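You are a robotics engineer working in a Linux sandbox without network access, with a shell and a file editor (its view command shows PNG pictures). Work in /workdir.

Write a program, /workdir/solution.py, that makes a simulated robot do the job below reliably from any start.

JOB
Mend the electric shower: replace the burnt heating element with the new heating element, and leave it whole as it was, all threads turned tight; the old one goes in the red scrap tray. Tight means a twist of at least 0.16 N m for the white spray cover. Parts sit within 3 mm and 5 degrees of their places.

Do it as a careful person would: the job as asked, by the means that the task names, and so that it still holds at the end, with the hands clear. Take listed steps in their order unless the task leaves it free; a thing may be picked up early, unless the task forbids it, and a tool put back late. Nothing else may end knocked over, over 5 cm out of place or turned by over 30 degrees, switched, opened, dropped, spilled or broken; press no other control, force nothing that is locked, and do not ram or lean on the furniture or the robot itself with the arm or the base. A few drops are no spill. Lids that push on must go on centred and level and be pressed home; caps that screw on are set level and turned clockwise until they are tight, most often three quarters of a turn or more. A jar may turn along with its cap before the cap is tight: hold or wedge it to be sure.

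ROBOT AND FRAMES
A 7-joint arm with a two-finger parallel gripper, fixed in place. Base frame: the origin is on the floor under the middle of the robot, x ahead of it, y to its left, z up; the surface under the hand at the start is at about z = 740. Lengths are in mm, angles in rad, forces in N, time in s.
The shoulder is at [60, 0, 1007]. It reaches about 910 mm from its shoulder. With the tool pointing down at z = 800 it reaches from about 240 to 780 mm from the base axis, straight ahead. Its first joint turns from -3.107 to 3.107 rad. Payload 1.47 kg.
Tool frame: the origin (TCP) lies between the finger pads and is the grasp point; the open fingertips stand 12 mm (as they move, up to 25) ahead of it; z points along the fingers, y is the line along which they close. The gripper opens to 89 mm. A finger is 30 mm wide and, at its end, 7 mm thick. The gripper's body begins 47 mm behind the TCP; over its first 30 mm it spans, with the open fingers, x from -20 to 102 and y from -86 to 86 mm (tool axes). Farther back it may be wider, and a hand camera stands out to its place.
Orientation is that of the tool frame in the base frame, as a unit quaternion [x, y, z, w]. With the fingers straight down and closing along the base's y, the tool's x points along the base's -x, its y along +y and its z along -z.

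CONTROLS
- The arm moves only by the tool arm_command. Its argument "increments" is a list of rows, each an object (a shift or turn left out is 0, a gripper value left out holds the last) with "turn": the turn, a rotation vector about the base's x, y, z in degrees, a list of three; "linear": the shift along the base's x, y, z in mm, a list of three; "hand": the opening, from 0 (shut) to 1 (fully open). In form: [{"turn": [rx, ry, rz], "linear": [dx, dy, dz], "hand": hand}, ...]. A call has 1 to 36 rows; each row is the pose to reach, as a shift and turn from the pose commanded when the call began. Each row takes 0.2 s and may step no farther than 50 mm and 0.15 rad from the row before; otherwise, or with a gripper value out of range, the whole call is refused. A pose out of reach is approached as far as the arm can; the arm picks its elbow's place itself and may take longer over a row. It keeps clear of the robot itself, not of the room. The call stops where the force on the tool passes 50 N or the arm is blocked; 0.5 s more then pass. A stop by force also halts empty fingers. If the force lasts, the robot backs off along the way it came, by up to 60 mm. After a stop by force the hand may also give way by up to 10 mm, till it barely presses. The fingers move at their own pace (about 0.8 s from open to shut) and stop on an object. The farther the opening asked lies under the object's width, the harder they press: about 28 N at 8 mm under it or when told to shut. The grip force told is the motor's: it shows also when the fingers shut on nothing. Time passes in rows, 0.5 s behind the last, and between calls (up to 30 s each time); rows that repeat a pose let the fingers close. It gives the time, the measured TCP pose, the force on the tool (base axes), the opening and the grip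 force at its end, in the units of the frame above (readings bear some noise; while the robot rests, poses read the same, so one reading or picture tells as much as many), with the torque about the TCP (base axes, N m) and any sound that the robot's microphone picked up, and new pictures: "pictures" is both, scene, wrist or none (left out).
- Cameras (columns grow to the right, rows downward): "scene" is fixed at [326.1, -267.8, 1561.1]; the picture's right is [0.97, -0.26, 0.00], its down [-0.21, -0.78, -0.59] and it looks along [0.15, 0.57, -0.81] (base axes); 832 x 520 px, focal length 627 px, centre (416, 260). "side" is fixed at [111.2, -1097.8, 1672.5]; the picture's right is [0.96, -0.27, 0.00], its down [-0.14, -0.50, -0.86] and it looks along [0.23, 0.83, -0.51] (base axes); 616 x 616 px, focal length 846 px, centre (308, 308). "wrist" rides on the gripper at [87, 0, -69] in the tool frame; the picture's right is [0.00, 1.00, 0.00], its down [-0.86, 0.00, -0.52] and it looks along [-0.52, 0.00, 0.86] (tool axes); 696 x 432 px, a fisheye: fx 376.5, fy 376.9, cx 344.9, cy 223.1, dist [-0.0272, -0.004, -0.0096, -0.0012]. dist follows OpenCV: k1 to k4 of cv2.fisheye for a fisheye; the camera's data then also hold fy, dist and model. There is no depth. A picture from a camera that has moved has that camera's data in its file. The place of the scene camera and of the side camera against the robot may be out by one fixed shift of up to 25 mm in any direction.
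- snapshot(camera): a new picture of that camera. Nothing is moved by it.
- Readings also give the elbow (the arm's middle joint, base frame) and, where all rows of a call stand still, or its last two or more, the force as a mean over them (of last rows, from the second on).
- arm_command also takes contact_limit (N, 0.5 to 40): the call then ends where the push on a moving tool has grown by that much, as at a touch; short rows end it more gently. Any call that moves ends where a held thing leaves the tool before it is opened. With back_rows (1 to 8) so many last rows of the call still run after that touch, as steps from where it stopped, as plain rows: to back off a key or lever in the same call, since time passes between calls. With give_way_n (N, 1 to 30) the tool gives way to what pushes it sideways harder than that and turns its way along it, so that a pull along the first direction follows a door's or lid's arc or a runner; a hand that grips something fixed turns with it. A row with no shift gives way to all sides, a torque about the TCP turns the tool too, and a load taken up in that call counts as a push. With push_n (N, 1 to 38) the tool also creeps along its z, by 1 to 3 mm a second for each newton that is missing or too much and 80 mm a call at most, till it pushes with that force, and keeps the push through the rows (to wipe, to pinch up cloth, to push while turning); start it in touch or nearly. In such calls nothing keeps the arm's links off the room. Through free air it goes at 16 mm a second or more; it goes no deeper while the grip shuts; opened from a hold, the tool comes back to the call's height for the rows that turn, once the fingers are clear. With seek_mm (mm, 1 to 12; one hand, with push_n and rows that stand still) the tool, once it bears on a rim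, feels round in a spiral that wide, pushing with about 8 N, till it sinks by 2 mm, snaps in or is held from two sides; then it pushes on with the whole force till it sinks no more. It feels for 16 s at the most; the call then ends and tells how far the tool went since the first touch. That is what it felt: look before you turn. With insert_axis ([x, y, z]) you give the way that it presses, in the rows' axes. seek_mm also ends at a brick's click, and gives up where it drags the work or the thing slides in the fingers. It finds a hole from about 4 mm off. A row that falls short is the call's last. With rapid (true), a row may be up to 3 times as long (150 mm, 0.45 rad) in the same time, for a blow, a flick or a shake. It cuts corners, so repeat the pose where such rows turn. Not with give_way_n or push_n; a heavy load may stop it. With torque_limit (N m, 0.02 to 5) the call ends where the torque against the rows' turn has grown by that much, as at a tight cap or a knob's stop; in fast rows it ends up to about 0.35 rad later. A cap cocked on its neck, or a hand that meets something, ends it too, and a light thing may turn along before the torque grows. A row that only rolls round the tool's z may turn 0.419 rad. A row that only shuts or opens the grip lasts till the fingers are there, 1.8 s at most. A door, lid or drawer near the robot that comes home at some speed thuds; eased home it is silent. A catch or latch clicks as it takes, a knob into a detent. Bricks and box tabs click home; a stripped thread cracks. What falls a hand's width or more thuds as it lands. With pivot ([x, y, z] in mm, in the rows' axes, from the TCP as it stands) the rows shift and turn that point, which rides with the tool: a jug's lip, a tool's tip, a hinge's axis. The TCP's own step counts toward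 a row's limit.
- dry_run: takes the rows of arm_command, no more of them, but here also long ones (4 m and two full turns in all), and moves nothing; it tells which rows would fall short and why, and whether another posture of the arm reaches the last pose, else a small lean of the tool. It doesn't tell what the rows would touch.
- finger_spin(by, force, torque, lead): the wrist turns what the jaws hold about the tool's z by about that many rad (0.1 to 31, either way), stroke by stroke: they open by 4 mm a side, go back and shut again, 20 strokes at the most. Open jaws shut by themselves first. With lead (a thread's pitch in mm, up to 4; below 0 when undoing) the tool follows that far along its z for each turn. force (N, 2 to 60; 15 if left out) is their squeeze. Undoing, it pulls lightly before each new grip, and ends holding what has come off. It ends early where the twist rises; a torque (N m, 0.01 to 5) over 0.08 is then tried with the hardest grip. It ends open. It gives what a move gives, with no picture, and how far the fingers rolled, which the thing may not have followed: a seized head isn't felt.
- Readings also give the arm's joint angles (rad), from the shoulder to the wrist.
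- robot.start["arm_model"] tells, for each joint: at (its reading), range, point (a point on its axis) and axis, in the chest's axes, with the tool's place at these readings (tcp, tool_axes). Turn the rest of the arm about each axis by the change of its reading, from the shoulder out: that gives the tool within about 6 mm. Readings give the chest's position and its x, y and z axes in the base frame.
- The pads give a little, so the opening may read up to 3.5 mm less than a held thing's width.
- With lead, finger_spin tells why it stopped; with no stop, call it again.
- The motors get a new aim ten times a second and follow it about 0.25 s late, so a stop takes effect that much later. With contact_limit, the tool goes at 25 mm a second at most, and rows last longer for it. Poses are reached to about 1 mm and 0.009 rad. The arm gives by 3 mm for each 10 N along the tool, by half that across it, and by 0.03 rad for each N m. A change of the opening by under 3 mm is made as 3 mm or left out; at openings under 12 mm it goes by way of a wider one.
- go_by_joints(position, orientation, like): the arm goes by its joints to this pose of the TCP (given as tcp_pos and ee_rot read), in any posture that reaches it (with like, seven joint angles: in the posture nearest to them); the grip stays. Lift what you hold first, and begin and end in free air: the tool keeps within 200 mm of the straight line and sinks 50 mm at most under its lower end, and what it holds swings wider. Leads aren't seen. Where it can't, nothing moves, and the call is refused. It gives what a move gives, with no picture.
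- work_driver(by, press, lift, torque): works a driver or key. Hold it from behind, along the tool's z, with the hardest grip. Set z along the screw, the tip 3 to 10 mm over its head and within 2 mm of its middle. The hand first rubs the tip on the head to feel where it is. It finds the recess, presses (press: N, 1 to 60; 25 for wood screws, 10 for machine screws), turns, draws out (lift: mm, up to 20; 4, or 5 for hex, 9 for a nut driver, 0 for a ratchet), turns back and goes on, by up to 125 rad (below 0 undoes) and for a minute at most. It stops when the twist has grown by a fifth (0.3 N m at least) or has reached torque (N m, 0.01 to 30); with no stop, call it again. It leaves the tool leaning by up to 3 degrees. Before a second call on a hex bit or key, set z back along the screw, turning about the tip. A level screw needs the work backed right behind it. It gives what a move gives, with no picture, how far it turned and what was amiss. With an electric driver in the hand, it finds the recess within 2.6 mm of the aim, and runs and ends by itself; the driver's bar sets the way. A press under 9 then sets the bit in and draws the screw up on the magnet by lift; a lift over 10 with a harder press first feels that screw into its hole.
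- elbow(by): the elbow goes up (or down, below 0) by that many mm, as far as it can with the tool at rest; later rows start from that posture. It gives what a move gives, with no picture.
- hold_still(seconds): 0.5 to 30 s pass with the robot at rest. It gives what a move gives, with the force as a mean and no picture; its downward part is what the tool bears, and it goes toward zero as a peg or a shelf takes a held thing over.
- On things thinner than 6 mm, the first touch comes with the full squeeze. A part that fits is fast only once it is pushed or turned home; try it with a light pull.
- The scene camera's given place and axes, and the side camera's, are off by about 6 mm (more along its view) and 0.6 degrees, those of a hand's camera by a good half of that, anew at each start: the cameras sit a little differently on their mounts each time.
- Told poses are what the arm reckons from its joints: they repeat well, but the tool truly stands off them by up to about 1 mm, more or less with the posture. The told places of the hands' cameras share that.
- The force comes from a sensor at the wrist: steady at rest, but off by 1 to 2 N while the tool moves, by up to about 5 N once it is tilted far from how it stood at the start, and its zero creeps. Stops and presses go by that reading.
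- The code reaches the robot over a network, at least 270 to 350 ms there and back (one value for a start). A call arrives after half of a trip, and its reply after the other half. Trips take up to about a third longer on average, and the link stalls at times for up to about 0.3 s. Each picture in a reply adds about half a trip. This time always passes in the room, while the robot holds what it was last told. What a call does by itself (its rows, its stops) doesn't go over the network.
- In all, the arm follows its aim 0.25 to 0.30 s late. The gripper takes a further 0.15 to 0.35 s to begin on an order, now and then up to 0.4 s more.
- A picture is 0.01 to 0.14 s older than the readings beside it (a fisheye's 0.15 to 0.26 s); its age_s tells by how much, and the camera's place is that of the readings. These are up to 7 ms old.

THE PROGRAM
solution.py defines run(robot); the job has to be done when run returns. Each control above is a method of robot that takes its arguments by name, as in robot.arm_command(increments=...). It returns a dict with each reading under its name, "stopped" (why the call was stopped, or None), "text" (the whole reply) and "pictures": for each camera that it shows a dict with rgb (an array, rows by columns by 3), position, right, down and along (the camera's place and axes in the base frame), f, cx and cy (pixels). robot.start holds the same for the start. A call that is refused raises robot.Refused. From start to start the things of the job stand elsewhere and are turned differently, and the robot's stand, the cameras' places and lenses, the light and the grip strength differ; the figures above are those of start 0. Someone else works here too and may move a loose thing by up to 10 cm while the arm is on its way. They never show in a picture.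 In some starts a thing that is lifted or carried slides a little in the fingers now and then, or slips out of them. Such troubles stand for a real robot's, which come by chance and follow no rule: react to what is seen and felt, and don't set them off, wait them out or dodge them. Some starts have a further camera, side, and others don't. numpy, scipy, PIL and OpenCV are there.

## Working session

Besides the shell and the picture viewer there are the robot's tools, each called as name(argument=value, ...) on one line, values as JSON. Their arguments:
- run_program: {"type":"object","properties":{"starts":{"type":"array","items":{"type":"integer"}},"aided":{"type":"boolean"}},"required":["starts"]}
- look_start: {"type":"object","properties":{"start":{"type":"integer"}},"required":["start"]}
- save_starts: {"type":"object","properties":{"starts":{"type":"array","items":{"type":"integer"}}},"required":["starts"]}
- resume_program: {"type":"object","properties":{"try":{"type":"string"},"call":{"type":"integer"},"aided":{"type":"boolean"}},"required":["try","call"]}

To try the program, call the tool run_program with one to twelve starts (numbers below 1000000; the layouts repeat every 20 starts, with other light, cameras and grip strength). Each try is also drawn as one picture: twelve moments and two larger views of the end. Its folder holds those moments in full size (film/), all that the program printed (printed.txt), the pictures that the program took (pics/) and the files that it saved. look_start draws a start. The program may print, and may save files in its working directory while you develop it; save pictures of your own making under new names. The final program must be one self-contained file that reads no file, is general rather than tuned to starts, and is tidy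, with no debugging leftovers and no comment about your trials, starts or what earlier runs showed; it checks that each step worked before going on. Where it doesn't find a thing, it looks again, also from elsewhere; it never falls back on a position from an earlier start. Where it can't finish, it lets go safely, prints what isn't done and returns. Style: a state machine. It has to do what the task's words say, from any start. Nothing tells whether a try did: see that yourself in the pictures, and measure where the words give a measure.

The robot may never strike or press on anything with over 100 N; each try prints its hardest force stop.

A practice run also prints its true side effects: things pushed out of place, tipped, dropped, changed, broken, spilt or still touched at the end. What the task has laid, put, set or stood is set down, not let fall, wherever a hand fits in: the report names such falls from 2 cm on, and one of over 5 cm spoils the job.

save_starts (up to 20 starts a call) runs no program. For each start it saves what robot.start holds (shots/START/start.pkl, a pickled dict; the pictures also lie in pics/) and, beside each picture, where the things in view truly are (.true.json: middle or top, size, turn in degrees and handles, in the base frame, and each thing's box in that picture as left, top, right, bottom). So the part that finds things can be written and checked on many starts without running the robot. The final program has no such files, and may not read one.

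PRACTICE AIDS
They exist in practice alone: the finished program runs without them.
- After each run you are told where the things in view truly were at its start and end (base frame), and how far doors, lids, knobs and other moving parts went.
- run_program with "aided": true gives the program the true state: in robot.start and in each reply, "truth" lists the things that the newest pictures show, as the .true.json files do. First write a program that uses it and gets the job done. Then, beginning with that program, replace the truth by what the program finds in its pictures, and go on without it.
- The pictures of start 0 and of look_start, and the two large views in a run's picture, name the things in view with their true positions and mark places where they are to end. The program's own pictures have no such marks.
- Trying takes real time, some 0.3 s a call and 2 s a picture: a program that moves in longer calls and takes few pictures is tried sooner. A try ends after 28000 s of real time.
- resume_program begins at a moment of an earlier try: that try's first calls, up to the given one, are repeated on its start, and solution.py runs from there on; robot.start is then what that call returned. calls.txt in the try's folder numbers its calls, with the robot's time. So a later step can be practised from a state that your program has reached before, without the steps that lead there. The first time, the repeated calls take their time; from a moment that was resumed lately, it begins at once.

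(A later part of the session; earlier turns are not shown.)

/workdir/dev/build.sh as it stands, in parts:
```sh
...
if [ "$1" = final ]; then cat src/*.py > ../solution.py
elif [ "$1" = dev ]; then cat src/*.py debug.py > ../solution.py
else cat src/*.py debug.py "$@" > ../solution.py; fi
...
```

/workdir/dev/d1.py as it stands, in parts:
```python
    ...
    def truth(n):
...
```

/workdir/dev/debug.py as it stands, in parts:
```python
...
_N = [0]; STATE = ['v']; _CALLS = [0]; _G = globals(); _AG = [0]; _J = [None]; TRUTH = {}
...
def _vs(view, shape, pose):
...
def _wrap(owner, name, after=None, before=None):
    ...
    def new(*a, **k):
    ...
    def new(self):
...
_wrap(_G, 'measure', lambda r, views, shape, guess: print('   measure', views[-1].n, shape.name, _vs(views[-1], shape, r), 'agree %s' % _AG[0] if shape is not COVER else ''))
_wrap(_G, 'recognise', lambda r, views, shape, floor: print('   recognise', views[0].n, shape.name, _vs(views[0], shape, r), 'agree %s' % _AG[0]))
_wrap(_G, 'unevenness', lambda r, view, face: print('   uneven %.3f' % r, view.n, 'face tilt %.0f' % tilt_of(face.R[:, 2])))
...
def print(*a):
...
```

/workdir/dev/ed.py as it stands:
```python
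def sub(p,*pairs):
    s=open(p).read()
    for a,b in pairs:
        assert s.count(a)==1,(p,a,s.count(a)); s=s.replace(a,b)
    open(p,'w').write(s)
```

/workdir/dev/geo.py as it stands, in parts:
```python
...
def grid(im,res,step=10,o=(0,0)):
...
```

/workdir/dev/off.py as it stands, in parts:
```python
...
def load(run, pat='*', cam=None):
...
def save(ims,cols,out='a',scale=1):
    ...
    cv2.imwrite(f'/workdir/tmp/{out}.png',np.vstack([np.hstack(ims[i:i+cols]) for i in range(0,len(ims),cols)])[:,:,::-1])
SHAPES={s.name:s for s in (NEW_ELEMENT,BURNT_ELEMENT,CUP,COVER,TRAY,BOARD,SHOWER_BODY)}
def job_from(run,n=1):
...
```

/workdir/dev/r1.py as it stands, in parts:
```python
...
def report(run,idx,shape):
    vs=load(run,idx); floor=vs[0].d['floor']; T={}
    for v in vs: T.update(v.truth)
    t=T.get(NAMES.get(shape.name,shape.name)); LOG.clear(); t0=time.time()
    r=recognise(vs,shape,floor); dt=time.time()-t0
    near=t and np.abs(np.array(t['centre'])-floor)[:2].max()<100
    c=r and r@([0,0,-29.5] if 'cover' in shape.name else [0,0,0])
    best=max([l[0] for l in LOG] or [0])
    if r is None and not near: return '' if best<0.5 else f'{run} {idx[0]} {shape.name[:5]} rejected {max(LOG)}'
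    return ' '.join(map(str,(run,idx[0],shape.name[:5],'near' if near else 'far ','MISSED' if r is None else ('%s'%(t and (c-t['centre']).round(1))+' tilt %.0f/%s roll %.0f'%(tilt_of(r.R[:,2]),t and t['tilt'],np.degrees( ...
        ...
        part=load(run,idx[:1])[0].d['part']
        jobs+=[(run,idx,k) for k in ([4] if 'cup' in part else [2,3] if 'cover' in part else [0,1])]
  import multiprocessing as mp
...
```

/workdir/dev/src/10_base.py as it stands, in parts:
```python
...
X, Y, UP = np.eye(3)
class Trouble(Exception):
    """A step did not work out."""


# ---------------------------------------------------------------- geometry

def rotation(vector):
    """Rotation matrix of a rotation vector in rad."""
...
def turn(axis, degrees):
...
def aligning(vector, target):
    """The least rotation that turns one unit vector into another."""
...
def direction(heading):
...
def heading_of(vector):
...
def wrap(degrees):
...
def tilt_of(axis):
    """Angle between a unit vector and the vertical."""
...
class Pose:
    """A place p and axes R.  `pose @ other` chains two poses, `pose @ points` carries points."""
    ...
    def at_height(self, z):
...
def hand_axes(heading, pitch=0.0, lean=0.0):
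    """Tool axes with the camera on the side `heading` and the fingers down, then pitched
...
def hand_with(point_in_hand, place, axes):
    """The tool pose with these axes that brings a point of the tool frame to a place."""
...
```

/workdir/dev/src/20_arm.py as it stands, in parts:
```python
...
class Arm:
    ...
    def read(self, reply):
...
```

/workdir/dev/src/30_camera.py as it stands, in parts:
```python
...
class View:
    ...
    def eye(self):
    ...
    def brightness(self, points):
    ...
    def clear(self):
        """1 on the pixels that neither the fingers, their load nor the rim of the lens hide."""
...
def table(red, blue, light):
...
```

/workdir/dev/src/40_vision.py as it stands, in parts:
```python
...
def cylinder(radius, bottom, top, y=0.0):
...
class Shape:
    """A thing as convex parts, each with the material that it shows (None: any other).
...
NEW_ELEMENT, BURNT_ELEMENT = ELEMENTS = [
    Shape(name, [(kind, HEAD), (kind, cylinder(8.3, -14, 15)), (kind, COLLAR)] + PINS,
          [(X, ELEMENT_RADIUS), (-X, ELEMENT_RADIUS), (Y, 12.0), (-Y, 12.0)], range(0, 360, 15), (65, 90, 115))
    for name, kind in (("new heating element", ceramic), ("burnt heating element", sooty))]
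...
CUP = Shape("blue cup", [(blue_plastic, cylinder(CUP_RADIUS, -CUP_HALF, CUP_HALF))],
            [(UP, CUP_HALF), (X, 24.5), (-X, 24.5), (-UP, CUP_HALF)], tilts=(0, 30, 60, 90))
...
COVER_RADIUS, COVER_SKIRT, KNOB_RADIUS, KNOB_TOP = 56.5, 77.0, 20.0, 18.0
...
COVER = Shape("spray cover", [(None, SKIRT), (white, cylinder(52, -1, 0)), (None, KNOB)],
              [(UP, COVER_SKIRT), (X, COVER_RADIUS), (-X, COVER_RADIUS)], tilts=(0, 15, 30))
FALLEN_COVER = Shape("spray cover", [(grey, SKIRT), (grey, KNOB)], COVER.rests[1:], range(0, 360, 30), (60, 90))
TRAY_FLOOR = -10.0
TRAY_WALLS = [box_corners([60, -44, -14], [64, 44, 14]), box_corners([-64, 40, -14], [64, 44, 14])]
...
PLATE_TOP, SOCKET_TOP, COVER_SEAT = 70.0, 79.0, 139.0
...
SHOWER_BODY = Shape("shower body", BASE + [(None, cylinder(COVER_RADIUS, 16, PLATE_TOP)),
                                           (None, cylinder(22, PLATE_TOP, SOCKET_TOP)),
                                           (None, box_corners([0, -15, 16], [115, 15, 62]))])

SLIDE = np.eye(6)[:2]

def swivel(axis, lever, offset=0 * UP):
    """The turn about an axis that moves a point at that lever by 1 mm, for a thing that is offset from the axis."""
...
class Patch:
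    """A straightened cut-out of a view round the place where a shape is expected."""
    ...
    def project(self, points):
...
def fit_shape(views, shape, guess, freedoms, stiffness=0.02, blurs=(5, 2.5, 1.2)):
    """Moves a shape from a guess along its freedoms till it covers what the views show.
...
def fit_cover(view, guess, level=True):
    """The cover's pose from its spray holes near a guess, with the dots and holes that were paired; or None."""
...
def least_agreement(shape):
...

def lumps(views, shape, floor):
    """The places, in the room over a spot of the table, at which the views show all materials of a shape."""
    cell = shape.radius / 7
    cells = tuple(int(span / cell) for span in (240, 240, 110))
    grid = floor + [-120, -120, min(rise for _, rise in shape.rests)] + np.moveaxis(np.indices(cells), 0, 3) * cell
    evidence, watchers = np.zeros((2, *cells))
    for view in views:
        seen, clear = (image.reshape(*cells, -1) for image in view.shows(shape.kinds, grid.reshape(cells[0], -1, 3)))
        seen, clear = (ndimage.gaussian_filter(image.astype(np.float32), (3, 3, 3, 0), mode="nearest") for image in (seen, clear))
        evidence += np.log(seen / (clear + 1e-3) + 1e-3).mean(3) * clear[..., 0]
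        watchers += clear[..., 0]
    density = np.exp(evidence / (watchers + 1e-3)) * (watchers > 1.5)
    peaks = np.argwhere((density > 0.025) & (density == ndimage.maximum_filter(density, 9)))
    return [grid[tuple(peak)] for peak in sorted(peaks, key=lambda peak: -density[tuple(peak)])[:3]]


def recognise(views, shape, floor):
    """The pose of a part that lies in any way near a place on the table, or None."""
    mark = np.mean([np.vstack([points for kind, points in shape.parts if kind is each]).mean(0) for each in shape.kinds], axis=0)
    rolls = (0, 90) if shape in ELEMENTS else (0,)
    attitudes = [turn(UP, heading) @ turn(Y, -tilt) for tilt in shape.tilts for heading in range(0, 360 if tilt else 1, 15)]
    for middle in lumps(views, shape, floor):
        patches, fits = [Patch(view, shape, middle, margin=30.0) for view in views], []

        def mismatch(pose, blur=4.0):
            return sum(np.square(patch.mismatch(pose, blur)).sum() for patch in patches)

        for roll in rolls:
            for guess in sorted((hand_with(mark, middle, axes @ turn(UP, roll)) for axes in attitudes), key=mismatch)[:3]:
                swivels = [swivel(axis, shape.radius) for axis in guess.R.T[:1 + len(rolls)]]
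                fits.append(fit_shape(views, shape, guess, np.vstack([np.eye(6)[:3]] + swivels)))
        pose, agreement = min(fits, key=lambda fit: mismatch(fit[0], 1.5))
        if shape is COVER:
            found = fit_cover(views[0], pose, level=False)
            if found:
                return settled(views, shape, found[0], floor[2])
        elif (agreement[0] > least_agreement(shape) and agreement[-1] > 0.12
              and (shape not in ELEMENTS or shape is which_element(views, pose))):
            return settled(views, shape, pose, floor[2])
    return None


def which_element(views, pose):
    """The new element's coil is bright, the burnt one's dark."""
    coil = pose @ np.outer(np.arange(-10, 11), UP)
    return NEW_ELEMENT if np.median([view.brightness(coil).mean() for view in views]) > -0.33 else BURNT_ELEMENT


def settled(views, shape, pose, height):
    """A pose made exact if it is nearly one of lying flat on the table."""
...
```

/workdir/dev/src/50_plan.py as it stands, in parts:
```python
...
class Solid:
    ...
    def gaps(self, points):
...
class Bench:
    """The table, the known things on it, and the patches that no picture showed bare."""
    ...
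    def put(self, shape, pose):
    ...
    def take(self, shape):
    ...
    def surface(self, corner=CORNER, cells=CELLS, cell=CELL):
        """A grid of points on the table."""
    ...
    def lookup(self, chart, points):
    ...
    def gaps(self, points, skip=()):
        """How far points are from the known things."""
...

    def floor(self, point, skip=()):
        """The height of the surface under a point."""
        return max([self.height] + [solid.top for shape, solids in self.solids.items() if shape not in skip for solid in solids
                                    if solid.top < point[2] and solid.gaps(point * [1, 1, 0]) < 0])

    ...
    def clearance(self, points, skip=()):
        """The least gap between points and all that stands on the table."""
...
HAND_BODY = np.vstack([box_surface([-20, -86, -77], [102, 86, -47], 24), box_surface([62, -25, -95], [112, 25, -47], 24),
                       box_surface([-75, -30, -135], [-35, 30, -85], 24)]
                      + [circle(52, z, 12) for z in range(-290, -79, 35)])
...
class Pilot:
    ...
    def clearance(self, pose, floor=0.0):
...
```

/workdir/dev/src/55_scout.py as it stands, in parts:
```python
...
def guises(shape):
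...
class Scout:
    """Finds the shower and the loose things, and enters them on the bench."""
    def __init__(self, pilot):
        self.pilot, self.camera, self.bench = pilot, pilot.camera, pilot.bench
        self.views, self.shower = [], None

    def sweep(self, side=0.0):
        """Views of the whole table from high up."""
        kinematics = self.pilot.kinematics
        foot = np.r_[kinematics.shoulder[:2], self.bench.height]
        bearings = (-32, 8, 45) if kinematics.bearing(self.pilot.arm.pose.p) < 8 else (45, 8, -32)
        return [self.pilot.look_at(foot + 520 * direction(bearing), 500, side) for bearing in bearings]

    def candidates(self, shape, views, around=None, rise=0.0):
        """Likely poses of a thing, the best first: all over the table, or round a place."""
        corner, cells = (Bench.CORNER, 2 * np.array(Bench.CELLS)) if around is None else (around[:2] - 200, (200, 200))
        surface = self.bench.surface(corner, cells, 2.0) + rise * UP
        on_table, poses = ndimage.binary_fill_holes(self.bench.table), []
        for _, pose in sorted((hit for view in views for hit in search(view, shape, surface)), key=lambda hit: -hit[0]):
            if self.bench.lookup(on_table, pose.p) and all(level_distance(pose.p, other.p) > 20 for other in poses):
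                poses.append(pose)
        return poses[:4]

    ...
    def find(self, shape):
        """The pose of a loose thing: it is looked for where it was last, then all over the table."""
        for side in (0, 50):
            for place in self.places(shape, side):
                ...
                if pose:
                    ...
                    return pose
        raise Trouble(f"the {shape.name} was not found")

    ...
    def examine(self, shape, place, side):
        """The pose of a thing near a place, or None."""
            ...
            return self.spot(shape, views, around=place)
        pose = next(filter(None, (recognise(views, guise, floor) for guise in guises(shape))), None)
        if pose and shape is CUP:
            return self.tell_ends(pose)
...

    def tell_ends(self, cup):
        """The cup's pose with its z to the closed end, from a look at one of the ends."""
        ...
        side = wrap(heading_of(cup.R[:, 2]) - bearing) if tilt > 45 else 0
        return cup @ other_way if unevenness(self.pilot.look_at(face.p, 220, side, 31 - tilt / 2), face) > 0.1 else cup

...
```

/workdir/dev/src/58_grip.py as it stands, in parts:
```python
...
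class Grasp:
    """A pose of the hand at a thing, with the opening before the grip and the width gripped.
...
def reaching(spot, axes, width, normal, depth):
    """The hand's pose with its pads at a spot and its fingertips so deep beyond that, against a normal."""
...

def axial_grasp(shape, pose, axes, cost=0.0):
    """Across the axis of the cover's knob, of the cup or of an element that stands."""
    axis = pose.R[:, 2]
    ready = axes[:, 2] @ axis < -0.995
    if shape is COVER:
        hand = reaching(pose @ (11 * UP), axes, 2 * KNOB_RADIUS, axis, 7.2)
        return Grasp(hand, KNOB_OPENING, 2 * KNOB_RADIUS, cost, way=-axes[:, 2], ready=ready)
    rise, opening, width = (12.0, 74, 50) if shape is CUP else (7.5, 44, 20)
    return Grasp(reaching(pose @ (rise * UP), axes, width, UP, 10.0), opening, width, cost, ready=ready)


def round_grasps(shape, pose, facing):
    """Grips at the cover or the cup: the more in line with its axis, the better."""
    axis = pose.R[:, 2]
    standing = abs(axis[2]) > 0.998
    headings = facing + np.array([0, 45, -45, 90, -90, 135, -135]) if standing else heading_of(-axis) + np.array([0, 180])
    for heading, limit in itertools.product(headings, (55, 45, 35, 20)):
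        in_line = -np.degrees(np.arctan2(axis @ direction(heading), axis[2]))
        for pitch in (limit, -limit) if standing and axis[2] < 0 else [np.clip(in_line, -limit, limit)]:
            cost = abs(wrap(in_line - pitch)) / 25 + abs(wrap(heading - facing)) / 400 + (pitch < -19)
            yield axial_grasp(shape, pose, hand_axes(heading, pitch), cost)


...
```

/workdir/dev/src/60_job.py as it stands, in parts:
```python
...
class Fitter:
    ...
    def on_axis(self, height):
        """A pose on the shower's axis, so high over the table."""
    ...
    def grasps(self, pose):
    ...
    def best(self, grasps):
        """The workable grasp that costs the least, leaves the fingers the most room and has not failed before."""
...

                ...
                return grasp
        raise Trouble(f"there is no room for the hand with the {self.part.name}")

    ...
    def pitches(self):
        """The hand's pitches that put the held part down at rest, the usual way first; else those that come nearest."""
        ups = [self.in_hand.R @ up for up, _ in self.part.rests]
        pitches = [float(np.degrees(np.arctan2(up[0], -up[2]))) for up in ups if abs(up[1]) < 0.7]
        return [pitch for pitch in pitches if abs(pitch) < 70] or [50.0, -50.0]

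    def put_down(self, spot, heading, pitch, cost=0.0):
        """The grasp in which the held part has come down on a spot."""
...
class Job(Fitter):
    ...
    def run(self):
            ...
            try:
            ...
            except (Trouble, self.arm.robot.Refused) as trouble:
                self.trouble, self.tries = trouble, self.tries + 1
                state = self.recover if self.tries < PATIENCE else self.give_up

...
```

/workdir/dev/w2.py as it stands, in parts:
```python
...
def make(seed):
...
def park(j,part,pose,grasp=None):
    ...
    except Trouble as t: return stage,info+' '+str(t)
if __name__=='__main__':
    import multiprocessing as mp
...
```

View /workdir/tmp/a.png

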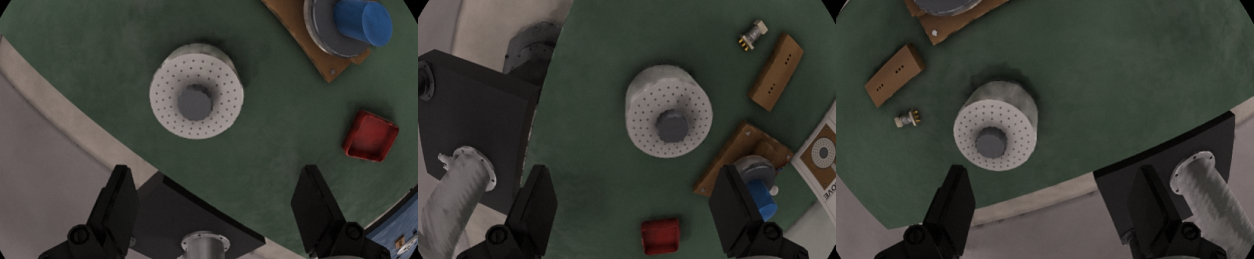

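```bash
cd /workdir/dev; cat > b2.py <<'E'
from off import *
vs=load('040_start16',[35,36,37]); floor=vs[0].d['floor']; T=[v.truth.get('new heating element') for v in vs]; print(floor,T[0])
print(lumps(vs,NEW_ELEMENT,floor))
c=np.array(T[0]['centre'],float); ims=[]
for v in vs:
    p=Patch(v,NEW_ELEMENT,c,30); x,y=v.project(c).astype(int); ims+=[cv2.resize(v.rgb[y-50:y+50,x-50:x+50],(240,240)),cv2.resize(np.dstack([p.seen,p.seen[...,1]*0])*255,(240,240))]
save(ims,6)
E
OMP_NUM_THREADS=1 python3 b2.py
cat > w5.py <<'E'
from w2 import *
def rest(j,part,new):
    up=min(part.rests,key=lambda r:tilt_of(new.R@r[0]))
    if part is not NEW_ELEMENT and abs(new.R[2,2])<0.7: 
        z=new.R[:,2]*[1,1,0]; z/=np.linalg.norm(z); return Pose(new.p,np.c_[UP,np.cross(z,UP),z]).at_height(j.bench.height+part.rests[1][1])
    return Pose(new.p,aligning(new.R@up[0],UP)@new.R).at_height(j.bench.height+up[1])
def test2(a):
    seed,kind=a; j,rng=make(seed); part=COVER if 'cover' in kind else NEW_ELEMENT if 'el' in kind else CUP
    if part is not COVER: park(j,COVER,j.on_axis(COVER_SEAT))
    if part is NEW_ELEMENT: park(j,CUP,j.on_axis(101)); j.bench.take(part)
    j.part=part; up,rise=part.rests[{'lying cup':1,'down cup':3,'lying cover':1,'cup':0,'cover':0,'el narrow':2}[kind]]
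    while True:
        e=Pose(j.scout.shower.p+[rng.uniform(-330,60),rng.uniform(-250,300),rise],turn(UP,rng.uniform(0,360))@aligning(up,UP) if up[2]>-0.9 else turn(X,180))
        if j.bench.clearance(e@part.points)>2 and j.bench.gaps(e.p)>10: break
    j.bench.put(part,e); info=f'{seed} at {e.p[:2].round()} rel {(e.p-j.scout.shower.p)[:2].round()} head {heading_of(e.R[:,2]):.0f}'; stage='first'
    try:
        for n in range(5):
            pose=j.bench.poses[part]; g=j.best(j.grasps(pose))
            if g.ready: return kind,'ok%d'%n,info
            stage='park%d'%n; j.bench.put(part,rest(j,part,park(j,part,pose,g))); stage='regrasp'
        return kind,'loop',info
    except Trouble as t: return kind,stage,info+' '+str(t)[9:24]
if __name__=='__main__':
    import multiprocessing as mp
    for kind in sys.argv[2:]:
        with mp.Pool(2) as P: R=P.map(test2,[(s,kind) for s in range(int(sys.argv[1]))])
        print(kind,dict(collections.Counter(r[1] for r in R)))
        for r in [r for r in R if not r[1].startswith('ok')][:7]: print('  ',*r[1:])
E
time OMP_NUM_THREADS=1 timeout 560 python3 w5.py 40 cup cover 'lying cup' 'down cup' 'lying cover' 'el narrow'
```

```text
[676.  498.  741.2] {'name': 'new heating element', 'centre': [677.0, 496.0, 752.0], 'size': [26.0, 18.0, 54.0], 'yaw': 169.0, 'tilt': 94, 'foot_top_z': [737.0, 767.0]}
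[array([788.82, 488.06, 830.63]), array([763.42, 378.  , 826.39]), array([788.82, 543.09, 805.23])]
cup {'ok0': 31, 'first': 9}
   first 2 at [282.  57.] rel [-288. -193.] head 0 no room for the
   first 11 at [454. 690.] rel [-116.  290.] head 0 no room for the
   first 12 at [423. 660.] rel [-147.  260.] head 0 no room for the
   first 13 at [ 627. -483.] rel [  57. -233.] head 0 no room for the
   first 14 at [534. 688.] rel [-36. 288.] head 0 no room for the
   first 16 at [592. 529.] rel [ 22. 279.] head 0 no room for the
   first 19 at [571. 569.] rel [  1. 219.] head 0 no room for the
cover {'ok0': 39, 'first': 1}
   first 16 at [592. 529.] rel [ 22. 279.] head 0 no room for the
lying cup {'ok2': 14, 'ok1': 16, 'first': 10}
   first 4 at [433. 275.] rel [-137.   25.] head 165 no room for the
   first 5 at [494. 179.] rel [ -76. -121.] head -23 no room for the
   first 13 at [ 627. -483.] rel [  57. -233.] head 36 no room for the
   first 14 at [304. 603.] rel [-266.  203.] head 84 no room for the
   first 16 at [592. 529.] rel [ 22. 279.] head 44 no room for the
   first 18 at [362. -95.] rel [-208.  155.] head 147 no room for the
   first 25 at [546. 131.] rel [ -24. -169.] head 15 no room for the
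down cup {'loop': 39, 'first': 1}
   loop 0 at [558.   2.] rel [ -12. -248.] head -90
   loop 1 at [319. 244.] rel [-251. -106.] head -90
   loop 2 at [364. 508.] rel [-206.  258.] head -90
   loop 3 at [393. 284.] rel [-177.   34.] head -90
   loop 4 at [608. 366.] rel [ 38. 116.] head -90
   loop 5 at [494. 179.] rel [ -76. -121.] head -90
   loop 6 at [260. 568.] rel [-310.  218.] head -90
lying cover {'ok1': 36, 'first': 4}
   first 7 at [ 485. -117.] rel [-85.  33.] head -1 no room for the
   first 13 at [ 627. -483.] rel [  57. -233.] head 36 no room for the
   first 14 at [304. 603.] rel [-266.  203.] head 84 no room for the
   first 18 at [362. -95.] rel [-208.  155.] head 147 no room for the
el narrow {'loop': 40}
   loop 0 at [558.   2.] rel [ -12. -248.] head -141
   loop 1 at [342. 513.] rel [-228.  163.] head 11
   loop 2 at [588. 427.] rel [ 18. 177.] head 25
   loop 3 at [393. 284.] rel [-177.   34.] head 65
   loop 4 at [433. 275.] rel [-137.   25.] head -105
   loop 5 at [494. 179.] rel [ -76. -121.] head 67
   loop 6 at [260. 568.] rel [-310.  218.] head -87
real	3m36.729s
user	6m34.414s
sys	0m1.130s
```

View /workdir/tmp/a.png

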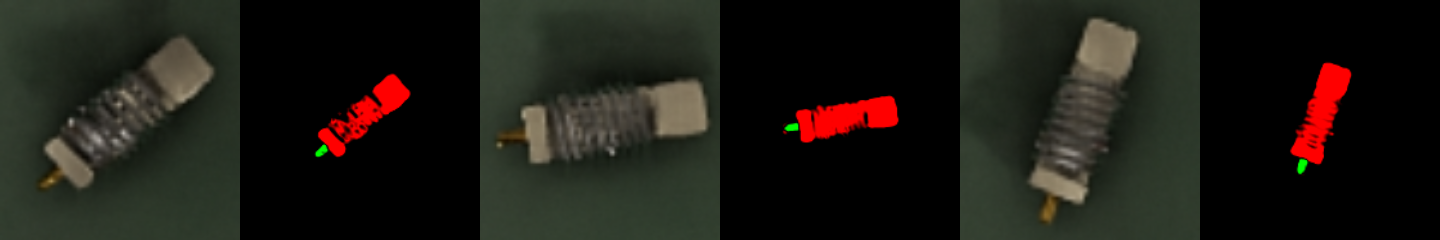

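```bash
cd /workdir/dev; python3 - <<'E'
from ed import sub
sub('src/10_base.py',
('''    """A step did not work out."""
''','''    """A step did not work out."""


class Impasse(Trouble):
    """A trouble that another attempt is unlikely to overcome."""
'''))
sub('src/40_vision.py',
('''def lumps(views, shape, floor):
    """The places, in the room over a spot of the table, at which the views show all materials of a shape."""''',
'''def lumps(views, shape, floor, over_table):
    """The places, in the room over a spot of the table, at which the views show all materials of a shape."""'''),
("* (watchers > 1.5)\n","* (watchers > 1.5) * over_table(grid)\n"),
("(density > 0.025)","(density > 0.02)"),
('''def recognise(views, shape, floor):
    """The pose of a part that lies in any way near a place on the table, or None."""''',
'''def recognise(views, shape, floor, over_table):
    """Poses in which the views show a part that lies in any way near a place on the table."""'''),
("for middle in lumps(views, shape, floor):","for middle in lumps(views, shape, floor, over_table):"),
('''        if shape is COVER:
            found = fit_cover(views[0], pose, level=False)
            if found:
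                return settled(views, shape, found[0], floor[2])
        elif (agreement[0] > least_agreement(shape) and agreement[-1] > 0.12
              and (shape not in ELEMENTS or shape is which_element(views, pose))):
            return settled(views, shape, pose, floor[2])
    return None
''','''        if shape is COVER:
            yield from recognise_cover(views, [pose], floor[2])
        elif (agreement[0] > least_agreement(shape) and agreement[-1] > 0.12
              and (shape not in ELEMENTS or shape is which_element(views, pose))):
            yield settled(views, shape, pose, floor[2])


def recognise_cover(views, guesses, height):
    """Poses of the cover that its spray holes show near some guesses."""
    for guess, (index, view) in itertools.product(guesses, enumerate(views)):
        found = fit_cover(view, guess, level=False)
        if found:
            yield settled(views[index:], COVER, found[0], height)
'''))
sub('src/50_plan.py',
('''    def floor(self, point, skip=()):''','''    def over_table(self, points):
        return self.lookup(ndimage.binary_fill_holes(self.table), points)

    def bears(self, shape, pose):
        """Whether a thing in this pose would rest on the table or on something known."""
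        points = pose @ shape.points
        above = points[:, 2].min() - self.height
        return above > -10 and min(above, self.gaps(points, [shape]).min()) < 15

    def floor(self, point, skip=()):'''))
sub('src/55_scout.py',
('''        on_table, poses = ndimage.binary_fill_holes(self.bench.table), []
''','''        poses = []
'''),
("if self.bench.lookup(on_table, pose.p) and all(","if self.bench.over_table(pose.p) and all("),
('raise Trouble(f"the {shape.name} was not found")','raise Impasse(f"the {shape.name} was not found")'),
('''        pose = next(filter(None, (recognise(views, guise, floor) for guise in guises(shape))), None)
''','''        pose = next((pose for pose in self.sightings(shape, views, floor) if self.bench.bears(shape, pose)), None)
'''),
('''    def tell_ends(self, cup):''','''    def sightings(self, shape, views, floor):
        if shape is COVER:
            for rise in (0, COVER_SEAT - COVER_SKIRT):
                yield from recognise_cover(views, self.candidates(COVER, views, floor, rise)[:2], floor[2])
        for guise in guises(shape):
            yield from recognise(views, guise, floor, self.bench.over_table)

    def tell_ends(self, cup):'''),
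("face) > 0.1 else cup","face) > 0.2 else cup"))
sub('src/40_vision.py',
('''TRAY_FLOOR = -10.0''','''TRAY_FLOOR = -10.0'''),
('''SLIDE = np.eye(6)[:2]''','''ROBOT = Shape("robot's column", [(None, cylinder(75, 0, 320))])

SLIDE = np.eye(6)[:2]'''))
sub('src/55_scout.py',
('''        self.views, self.shower = [], None
''','''        self.views, self.shower = [], None
        self.bench.put(ROBOT, Pose(pilot.kinematics.shoulder).at_height(self.bench.height))
'''),
('''        foot = np.r_[kinematics.shoulder[:2], self.bench.height]
''','''        foot = self.bench.poses[ROBOT].p
'''))
sub('src/58_grip.py',
('''def axial_grasp(shape, pose, axes, cost=0.0):
    """Across the axis of the cover's knob, of the cup or of an element that stands."""''',
'''def axial_grasp(shape, pose, axes, cost=0.0, snug=False):
    """Across the axis of the cover's knob, of the cup or of an element that stands; `snug` for want of room."""'''),
('''    rise, opening, width = (12.0, 74, 50) if shape is CUP else (7.5, 44, 20)
    return Grasp(reaching(pose @ (rise * UP), axes, width, UP, 10.0), opening, width, cost, ready=ready)
''','''    rise, width = (12.0, 50) if shape is CUP else (7.5, 20)
    depth, play = (4.0, 8) if snug else (10.0, 24)
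    return Grasp(reaching(pose @ (rise * UP), axes, width, UP, depth), width + play, width, cost + 2 * snug, ready=ready)
'''),
('''    for heading, limit in itertools.product(headings, (55, 45, 35, 20)):
        in_line = -np.degrees(np.arctan2(axis @ direction(heading), axis[2]))
        for pitch in (limit, -limit) if standing and axis[2] < 0 else [np.clip(in_line, -limit, limit)]:
            cost = abs(wrap(in_line - pitch)) / 25 + abs(wrap(heading - facing)) / 400 + (pitch < -19)
            yield axial_grasp(shape, pose, hand_axes(heading, pitch), cost)
''','''    for heading, snug in itertools.product(headings, (False, True) if shape is CUP else (False,)):
        in_line = -np.degrees(np.arctan2(axis @ direction(heading), axis[2]))
        for pitch in [in_line] * int(abs(in_line) < 55) + [55, 45, 35, 20, 0, -20, -35]:
            cost = abs(wrap(in_line - pitch)) / 25 + abs(wrap(heading - facing)) / 400 + (pitch < -19)
            yield axial_grasp(shape, pose, hand_axes(heading, pitch), cost, snug)
'''),
("facing + np.array([0, 45, -45, 90, -90, 135, -135]) if standing","facing + np.arange(0, 360, 45) if standing"))
sub('src/60_job.py',
('raise Trouble(f"there is no room for the hand','raise Impasse(f"there is no room for the hand'),
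('''        """The hand's pitches that put the held part down at rest, the usual way first; else those that come nearest."""
        ups = [self.in_hand.R @ up for up, _ in self.part.rests]
        pitches = [float(np.degrees(np.arctan2(up[0], -up[2]))) for up in ups if abs(up[1]) < 0.7]
        return [pitch for pitch in pitches if abs(pitch) < 70] or [50.0, -50.0]
''','''        """The hand's pitches that put the held part down at rest, or as nearly as the table allows; the usual way first."""
        def clears_table(pitch):
            return abs(pitch) < 60 and (self.put_down(0 * UP, 0, pitch).pose @ HAND_BODY)[:, 2].min() > 11

        ups = [self.in_hand.R @ up for up, _ in self.part.rests]
        exact = [float(np.degrees(np.arctan2(up[0], -up[2]))) for up in ups if abs(up[1]) < 0.7]
        nearest = [next(filter(clears_table, pitch - np.sign(pitch) * np.arange(0, 28, 3)), None) for pitch in exact]
        return [pitch for pitch in nearest if pitch is not None] or [50.0, -50.0]
'''),
("self.trouble, self.tries = trouble, self.tries + 1","self.trouble, self.tries = trouble, self.tries + (4 if isinstance(trouble, Impasse) else 1)"))
sub('debug.py',("_wrap(_G, 'recognise', lambda r, views, shape, floor: print('   recognise', views[0].n, shape.name, _vs(views[0], shape, r), 'agree %s' % _AG[0]))",
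"_wrap(Scout, 'examine', lambda r, self, shape, *a: print('   examined', _N[0], shape.name, _vs(self.camera, shape, r), 'agree %s' % _AG[0]))\n_wrap(Bench, 'bears', lambda r, self, shape, pose: r or print('   not borne', pose.p))"))
sub('off.py',("BOARD,SHOWER_BODY)}","BOARD,SHOWER_BODY,ROBOT)}"))
E
time OMP_NUM_THREADS=1 timeout 560 python3 w5.py 40 cup 'lying cup' 'down cup' 'lying cover' 'el narrow'
```

```text
cup {'ok0': 31, 'ok1': 9}
lying cup {'ok1': 29, 'ok2': 8, 'first': 3}
   first 13 at [ 627. -483.] rel [  57. -233.] head 36 no room for the
   first 25 at [546. 131.] rel [ -24. -169.] head 15 no room for the
   first 35 at [251. 320.] rel [-319.   70.] head 27 no room for the
down cup {'ok2': 36, 'ok3': 3, 'park0': 1}
   park0 12 at [417. 407.] rel [-153.    7.] head -90 no free place o
lying cover {'ok1': 36, 'first': 4}
   first 7 at [ 485. -117.] rel [-85.  33.] head -1 no room for the
   first 13 at [ 627. -483.] rel [  57. -233.] head 36 no room for the
   first 14 at [304. 603.] rel [-266.  203.] head 84 no room for the
   first 18 at [362. -95.] rel [-208.  155.] head 147 no room for the
el narrow {'ok2': 25, 'ok3': 9, 'ok1': 6}
real	1m21.709s
user	2m34.013s
sys	0m0.868s
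```

```bash
cd /workdir/dev; python3 - <<'E'
from ed import sub
sub('r1.py',("    r=recognise(vs,shape,floor); dt=time.time()-t0","""    lf=next((v.truth['leaflet']['centre'] for v in load(run,[0,1,2,3]) if 'leaflet' in v.truth),[2000,0,0]); b=Bench(floor[2]); g=b.surface()
    b.table=(g[...,0]>190)&~((g[...,0]>lf[0]-95)&(np.abs(g[...,1]-lf[1])<230)); s=Scout.__new__(Scout); s.bench=b; b.put(SHOWER_BODY,Pose(*vs[0].d['shower']))
    r=next((p for p in s.sightings(shape,vs,floor) if b.bears(shape,p)),None); dt=time.time()-t0"""),("[2,3] if 'cover'","[2] if 'cover'"))
E
time OMP_NUM_THREADS=1 timeout 570 python3 r1.py 040_start5:16,22,25,28,31 040_start16:35 036_start6:20,32,35 036_start9:20,29 036_start13:20,38,41,68,83,150 036_start15:20,26,41 040_start11:16,19 040_start18:16,19 | cut -c1-130
```

```text
040_start5 16 spray near [0.1 0.2 0.4] tilt 0/0 roll 0 0  0s [ 0.16 -0.13  0.13]
040_start16 35 burnt rejected (0.64, [0.64, 0.0])
040_start16 35 new h near MISSED 0.66 [0.52, 0.0] 19s None
036_start6 20 burnt near [-1.2 -0.6  1.8] tilt 82/90 roll 7 0.73 [0.73, 0.45] 4s [-0.86 -0.89 -0.56]
036_start6 20 new h rejected (0.6, [0.6, 0.0])
036_start6 32 burnt rejected (0.6, [0.6, 0.04])
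036_start6 32 new h near [-1.5 -1.4  0.1] tilt 90/90 roll 0 0.82 [0.82, 0.54] 4s [0.31 0.39 0.44]
036_start6 35 burnt rejected (0.57, [0.57, 0.51])
036_start6 35 new h far  [-1.9 -0.9  0.1] tilt 90/90 roll 0 0.73 [0.73, 0.44] 3s [0.03 0.13 0.08]
036_start9 20 burnt near [ 1.1 -0.8  4.8] tilt 78/90 roll 12 0.68 [0.66, 0.27] 4s [-0.94 -0.76 -0.79]
036_start9 20 new h rejected (0.62, [0.62, 0.0])
036_start9 29 burnt rejected (0.55, [0.55, 0.55])
036_start9 29 new h near [-0.3  0.9  2.3] tilt 90/90 roll 0 0.69 [0.69, 0.49] 5s [-0.07  0.09  0.1 ]
036_start13 20 burnt near [ 0.5 -0.1  1.2] tilt 90/90 roll 90 0.65 [0.64, 0.18] 4s [-0.58 -0.72 -0.96]
036_start13 20 new h rejected (0.71, [0.71, 0.0])
036_start13 38 burnt near [-0.  -1.  -1.8] tilt 90/90 roll 0 0.7 [0.69, 0.4] 4s [-0.87 -0.88 -0.93]
036_start13 38 new h rejected (0.57, [0.57, 0.0])
036_start13 41 burnt rejected (0.65, [0.65, 0.0])
036_start13 41 new h near [-0.2 -0.5  2.2] tilt 90/90 roll 0 0.88 [0.88, 0.63] 4s [0.49 0.46 0.27]
036_start13 68 burnt rejected (0.63, [0.63, 0.0])
036_start13 68 new h rejected (0.62, [0.62, 0.0])
036_start13 83 new h near [-0.3  0.3  2.2] tilt 90/90 roll 0 0.78 [0.78, 0.51] 4s [0.08 0.48 0.17]
036_start13 150 burnt rejected (0.54, [0.54, 0.04])
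036_start13 150 new h rejected (0.65, [0.65, 0.0])
036_start15 20 burnt near [-0.7 -0.7 -1.8] tilt 90/90 roll 0 0.71 [0.69, 0.52] 4s [-0.88 -0.69 -0.64]
036_start15 26 new h far  [-0.7 -0.3  2.2] tilt 90/90 roll 0 0.76 [0.76, 0.53] 3s [0.57 0.32 0.42]
036_start15 41 burnt far  [ 3.9 -1.7  7.7] tilt 79/90 roll 76 0.57 [0.54, 0.5] 3s [-4.28 -1.39 -1.03]
036_start15 41 new h rejected (0.73, [0.73, 0.0])
040_start11 16 spray far  [ 5.5 -6.1  7. ] tilt 103/180 roll 0 0.91 [0.91] 4s [-0.21 -0.65 -0.02]
040_start11 19 spray near [ -2.2 -12.1  23.5] tilt 62/180 roll 1 0.91 [0.89] 2s [-0.15  0.2  -0.31]
040_start18 16 spray rejected (0.83, [0.83])
040_start18 19 spray near [-6.1  8.2 19.6] tilt 105/152 roll 0 0.89 [0.88] 4s [-0.4  -0.32 -0.55]
real	2m12.083s
user	4m12.247s
sys	0m1.527s
```

```bash
cd /workdir/dev; cat > b3.py <<'E'
from off import *
import off,inspect
src=open('src/40_vision.py').read(); a=src.index('def lumps'); b=src.index('def recognise(')
exec(src[a:b].replace('return [grid[tuple(peak)] for','return [(grid[tuple(peak)].round(),round(float(density[tuple(peak)]),3)) for').replace('0.02)','0.003)').replace('[:3]','[:6]'))
vs=load('040_start16',[35,36,37]); floor=vs[0].d['floor']; print(vs[0].truth.get('leaflet'))
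print(lumps(vs,NEW_ELEMENT,floor,lambda g:g[...,0]<750))
for run,i,s in (('036_start13',20,BURNT_ELEMENT),('036_start6',32,NEW_ELEMENT),('036_start15',41,BURNT_ELEMENT)):
    vs=load(run,[i,i+1,i+2]); print(vs[0].d['floor'],lumps(vs,s,vs[0].d['floor'],lambda g:g[...,0]<750))
E
OMP_NUM_THREADS=1 python3 b3.py | sed 's/array//g'
```

```text
{'name': 'leaflet', 'centre': [867.0, 526.0, 873.0], 'size': [420.0, 193.0, 265.0], 'yaw': -94.0, 'tilt': 0, 'foot_top_z': [740.0, 1005.0]}
[(([746., 399., 852.]), 0.149), (([746., 501., 852.]), 0.118), (([746., 458., 852.]), 0.1), (([662., 501., 767.]), 0.073), (([666., 378., 818.]), 0.014), (([670., 399., 848.]), 0.012)]
[418.29 160.49 742.2 ] [(([413., 151., 751.]), 0.075), (([417., 214., 853.]), 0.012), (([404., 265., 853.]), 0.01), (([476., 206., 751.]), 0.008), (([506., 273., 853.]), 0.008), (([523., 273., 755.]), 0.007)]
[433.18 398.93 740.1 ] [(([449., 397., 749.]), 0.115), (([546., 304., 791.]), 0.047), (([495., 368., 851.]), 0.027), (([499., 474., 758.]), 0.006), (([313., 397., 825.]), 0.004)]
[642.  204.  742.2] [(([522., 126., 768.]), 0.117), (([590., 245., 785.]), 0.079), (([628., 317., 794.]), 0.024), (([619., 283., 853.]), 0.02), (([564., 304., 815.]), 0.012), (([662., 224., 751.]), 0.009)]
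```

```bash
cd /workdir/dev; python3 - <<'E'
from ed import sub
s=open('src/40_vision.py').read(); a=s.index('def recognise(views'); b=s.index('def which_element')
s=s[:a]+'''def recognise(views, shape, lump, height):
    """The pose of a part that lies in any way at a lump, over a table of that height; or None."""
    mark = np.mean([np.vstack([points for kind, points in shape.parts if kind is each]).mean(0) for each in shape.kinds], axis=0)
    rolls = (0, 90) if shape in ELEMENTS else (0,)
    attitudes = [turn(UP, heading) @ turn(Y, -tilt) for tilt in shape.tilts for heading in range(0, 360 if tilt else 1, 15)]
    patches, fits = [Patch(view, shape, lump, margin=30.0) for view in views], []

    def mismatch(pose, blur=4.0):
        return sum(np.square(patch.mismatch(pose, blur)).sum() for patch in patches)

    for roll in rolls:
        for guess in sorted((hand_with(mark, lump, axes @ turn(UP, roll)) for axes in attitudes), key=mismatch)[:3]:
            swivels = [swivel(axis, shape.radius) for axis in guess.R.T[:1 + len(rolls)]]
            fits.append(fit_shape(views, shape, guess, np.vstack([np.eye(6)[:3]] + swivels)))
    pose, agreement = min(fits, key=lambda fit: mismatch(fit[0], 1.5))
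    if shape is COVER:
        return recognise_cover(views, pose, height)
    if agreement[0] < least_agreement(shape) or agreement[-1] < 0.12:
        return None
    return None if shape in ELEMENTS and shape is not which_element(views, pose) else settled(views, shape, pose, height)


def recognise_cover(views, guess, height):
    """The pose of the cover that its spray holes show near a guess, or None."""
    for view in views:
        found = fit_cover(view, guess, level=False)
        if found:
            return settled([view], COVER, found[0], height)
    return None


'''+s[b:]
open('src/40_vision.py','w').write(s)
sub('src/40_vision.py',("def lumps(views, shape, floor, over_table):","def lumps(views, shape, floor):"),(" * over_table(grid)\n","\n"),
("key=lambda peak: -density[tuple(peak)])[:3]]","key=lambda peak: -density[tuple(peak)])]"))
sub('src/50_plan.py',('''    def bears(self, shape, pose):
        """Whether a thing in this pose would rest on the table or on something known."""
        points = pose @ shape.points
        above = points[:, 2].min() - self.height
        return above > -10 and min(above, self.gaps(points, [shape]).min()) < 15
''','''    def bears(self, shape, points, within):
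        """Whether some points of a thing lie over the table, and that near to it or to something else that is known."""
        above = points[:, 2].min() - self.height
        return self.over_table(points.mean(0)) and above > -10 and min(above, self.gaps(points, [shape]).min()) < within
'''))
sub('src/55_scout.py',('''        pose = next((pose for pose in self.sightings(shape, views, floor) if self.bench.bears(shape, pose)), None)
''','''        pose = next((pose for pose in self.sightings(shape, views, floor)
                     if pose and self.bench.bears(shape, pose @ shape.points, 15)), None)
'''),
('''                yield from recognise_cover(views, self.candidates(COVER, views, floor, rise)[:2], floor[2])
        for guise in guises(shape):
            yield from recognise(views, guise, floor, self.bench.over_table)
''','''                for guess in self.candidates(COVER, views, floor, rise)[:2]:
                    yield recognise_cover(views, guess, floor[2])
        for guise in guises(shape):
            for lump in [lump for lump in lumps(views, guise, floor) if self.bench.bears(shape, lump[None], 1.4 * shape.radius)][:3]:
                yield recognise(views, guise, lump, floor[2])
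'''))
sub('r1.py',("if b.bears(shape,p))","if p and b.bears(shape,p@shape.points,15))"),("b.put(SHOWER_BODY,Pose(*vs[0].d['shower']))","b.put(SHOWER_BODY,Pose(*vs[0].d['shower']))"))
sub('debug.py',("lambda r, self, shape, pose: r or print('   not borne', pose.p))","lambda r, self, shape, points, within: r or within != 15 or print('   not borne', points.mean(0)))"))
E
time OMP_NUM_THREADS=1 timeout 570 python3 r1.py 040_start5:16,22,25,28,31 040_start16:35 036_start6:20,32,35 036_start9:20,29 036_start13:20,38,41,68,83,150 036_start15:20,26,41 040_start11:16,19 040_start18:16,19 | grep -v rejected | cut -c1-100
```

```text
040_start5 16 spray near [0.1 0.2 0.4] tilt 0/0 roll 0 0  0s [ 0.16 -0.13  0.13]
040_start16 35 new h near MISSED 0.77 [0.77, 0.7] 9s None
036_start6 20 burnt near [-1.2 -0.6  1.8] tilt 82/90 roll 7 0.73 [0.73, 0.45] 4s [-0.86 -0.89 -0.56]
036_start6 32 new h near [-1.5 -1.4  0.1] tilt 90/90 roll 0 0.82 [0.82, 0.54] 4s [0.31 0.39 0.44]
036_start6 35 new h far  [-1.9 -0.9  0.1] tilt 90/90 roll 0 0.73 [0.73, 0.44] 3s [0.03 0.13 0.08]
036_start9 20 burnt near [ 1.1 -0.8  4.8] tilt 78/90 roll 12 0.68 [0.66, 0.27] 4s [-0.94 -0.76 -0.79
036_start9 29 new h near [-0.3  0.9  2.3] tilt 90/90 roll 0 0.69 [0.69, 0.49] 5s [-0.07  0.09  0.1 ]
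036_start13 20 burnt near [ 0.5 -0.1  1.2] tilt 90/90 roll 90 0.65 [0.64, 0.18] 4s [-0.58 -0.72 -0.9
036_start13 38 burnt near [-0.  -1.  -1.8] tilt 90/90 roll 0 0.7 [0.69, 0.4] 5s [-0.87 -0.88 -0.93]
036_start13 41 new h near [-0.2 -0.5  2.2] tilt 90/90 roll 0 0.88 [0.88, 0.63] 4s [0.49 0.46 0.27]
036_start13 83 new h near [-0.3  0.3  2.2] tilt 90/90 roll 0 0.78 [0.78, 0.51] 4s [0.08 0.48 0.17]
036_start15 20 burnt near [-0.7 -0.7 -1.8] tilt 90/90 roll 0 0.71 [0.69, 0.52] 5s [-0.88 -0.69 -0.64
036_start15 26 new h far  [-0.7 -0.3  2.2] tilt 90/90 roll 0 0.76 [0.76, 0.53] 4s [0.57 0.32 0.42]
036_start15 41 burnt far  [ 3.9 -1.7  7.7] tilt 79/90 roll 76 0.57 [0.54, 0.5] 3s [-4.28 -1.39 -1.03
040_start11 16 spray far  [ 5.5 -6.1  7. ] tilt 103/180 roll 0 0.91 [0.91] 4s [-0.21 -0.65 -0.02]
040_start11 19 spray near [ -2.2 -12.1  23.5] tilt 62/180 roll 1 0.91 [0.89] 2s [-0.15  0.2  -0.31]
040_start18 19 spray near [-6.1  8.2 19.6] tilt 105/152 roll 0 0.89 [0.88] 3s [-0.4  -0.32 -0.55]
real	1m46.336s
user	3m25.497s
sys	0m1.648s
```

```bash
cd /workdir/dev; cat > b4.py <<'E'
from off import *
import collections
rows=collections.defaultdict(list)
for run in sorted(glob.glob('/workdir/runs/03[67]_*')+glob.glob('/workdir/runs/04[02]_*')):
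  run=os.path.basename(run)
  for f in sorted(glob.glob(f'/workdir/runs/{run}/[0-9]*examine.pkl'))[:40]:
    v=load(run,[int(os.path.basename(f)[:3])])[0]
    for n in ('new heating element','burnt heating element'):
        t=v.truth.get(n)
        if not t or abs(t['tilt']-90)>10: continue
        c=np.array(t['centre'],float)+[0,0,1]; px=v.project(c).astype(int)
        if np.linalg.norm(c-v.eye.p)>330 or not(30<px[0]<660 and 30<px[1]<400) or not v.clear[px[1]-15:px[1]+15,px[0]-15:px[0]+15].all(): continue
        d=direction(t['yaw']+90); b=lambda zs:v.brightness(c+np.outer(zs,d)).mean()
        rows[n[:3],run].append((b(np.arange(-10,11)),max(b(np.arange(18,25)),b(-np.arange(18,25)))))
for k in sorted(rows): r=np.array(rows[k]); print(*k,len(r),'coil %.2f head %.2f'%tuple(np.median(r,0)),' low/high %.2f %.2f'%tuple(np.percentile(r,10 if k[0]=='new' else 90,axis=0)))
E
OMP_NUM_THREADS=1 timeout 500 python3 b4.py
```

```text
bur 036_start13 10 coil -0.80 head -0.05  low/high -0.54 0.19
bur 036_start15 13 coil -0.90 head 0.03  low/high -0.67 0.15
bur 036_start6 11 coil -0.96 head -0.22  low/high -0.64 -0.11
bur 036_start7 4 coil -0.81 head -0.07  low/high -0.62 -0.01
bur 036_start9 7 coil -0.81 head -0.32  low/high -0.67 -0.13
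bur 037_start0 6 coil -0.75 head -0.09  low/high -0.70 0.07
bur 037_start10 4 coil -0.79 head -0.20  low/high -0.58 -0.03
bur 037_start13 4 coil -0.82 head -0.02  low/high -0.77 0.06
bur 037_start15 5 coil -0.67 head -0.27  low/high -0.64 -0.04
bur 037_start3 4 coil -0.72 head -0.10  low/high -0.63 -0.05
bur 037_start4 4 coil -0.80 head -0.24  low/high -0.66 0.04
bur 037_start8 5 coil -0.74 head -0.05  low/high -0.64 0.08
bur 037_start9 4 coil -0.91 head -0.18  low/high -0.81 0.03
bur 040_start12 7 coil -0.68 head 0.00  low/high -0.38 0.09
bur 040_start16 4 coil -0.83 head -0.03  low/high -0.63 0.10
bur 040_start17 10 coil -0.72 head -0.09  low/high -0.61 -0.03
bur 040_start19 3 coil -0.52 head 0.26  low/high -0.51 0.30
bur 042_start401 4 coil -0.59 head 0.02  low/high -0.36 0.10
new 036_start13 15 coil 0.38 head 0.63  low/high 0.25 0.51
new 036_start15 15 coil 0.30 head 0.64  low/high 0.17 0.55
new 036_start6 3 coil 0.30 head 0.58  low/high 0.28 0.52
new 036_start7 6 coil 0.30 head 0.67  low/high 0.08 0.57
new 036_start9 24 coil 0.07 head 0.58  low/high -0.13 0.48
new 037_start0 3 coil 0.21 head 0.71  low/high 0.05 0.54
new 037_start10 6 coil 0.41 head 0.65  low/high 0.30 0.60
new 037_start13 6 coil 0.42 head 0.60  low/high 0.30 0.49
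new 037_start15 4 coil 0.38 head 0.70  low/high 0.16 0.53
new 037_start3 6 coil 0.25 head 0.63  low/high 0.08 0.46
new 037_start4 6 coil 0.24 head 0.54  low/high 0.12 0.50
new 037_start8 7 coil 0.39 head 0.73  low/high 0.26 0.61
new 037_start9 15 coil 0.06 head 0.61  low/high -0.07 0.49
new 040_start12 3 coil 0.42 head 0.69  low/high 0.38 0.60
new 040_start16 11 coil -0.03 head -0.17  low/high -0.24 -0.25
new 040_start17 6 coil 0.35 head 0.60  low/high 0.26 0.53
new 040_start19 15 coil 0.39 head 0.79  low/high 0.24 0.57
new 040_start2 1 coil 0.36 head 0.67  low/high 0.36 0.67
new 040_start9 1 coil 0.08 head 0.55  low/high 0.08 0.55
new 042_start401 6 coil 0.22 head 0.69  low/high 0.17 0.57
```

```bash
cd /workdir/dev; cat > b5.py <<'E'
from off import *
import off
vs=load('040_start16',[35,36,37]); floor=vs[0].d['floor']
old=which_element
def we(views,pose):
    print(pose.p,tilt_of(pose.R[:,2]),pose.R[2],[(round(v.brightness(pose@np.outer(np.arange(-10,11),UP)).mean(),2),round(v.brightness(pose@np.outer(np.arange(18,25),UP)).mean(),2)) for v in views]); return old(views,pose)
off.which_element=we
ofs=fit_shape
def fs(*a,**k):
    r=ofs(*a,**k); print(r[0].p,r[0].R[2],r[1]); return r
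off.fit_shape=fs
print(recognise(vs,NEW_ELEMENT,np.array([662.,501,767]),floor[2]))
E
OMP_NUM_THREADS=1 python3 b5.py
```

```text
[675.28 496.62 734.11] [0.95 0.   0.32] [0.64 0.22]
[675.24 496.62 732.57] [ 0.96 -0.03  0.29] [0.64 0.23]
[675.28 496.45 733.35] [0.95 0.08 0.29] [0.64 0.23]
[677.11 496.51 745.71] [-0.03 -0.97  0.25] [0.78 0.7 ]
[676.93 496.35 748.47] [ 0.02 -1.    0.07] [0.77 0.69]
[676.85 496.52 741.33] [-0.05 -0.95  0.29] [0.77 0.68]
[676.85 496.52 741.33] 72.88136167244494 [-0.05 -0.95  0.29] [(np.float32(0.26), np.float32(0.45)), (np.float32(0.2), np.float32(0.71)), (np.float32(0.23), np.float32(0.65))]
<off.Pose object at 0x7f44bb817110>
```

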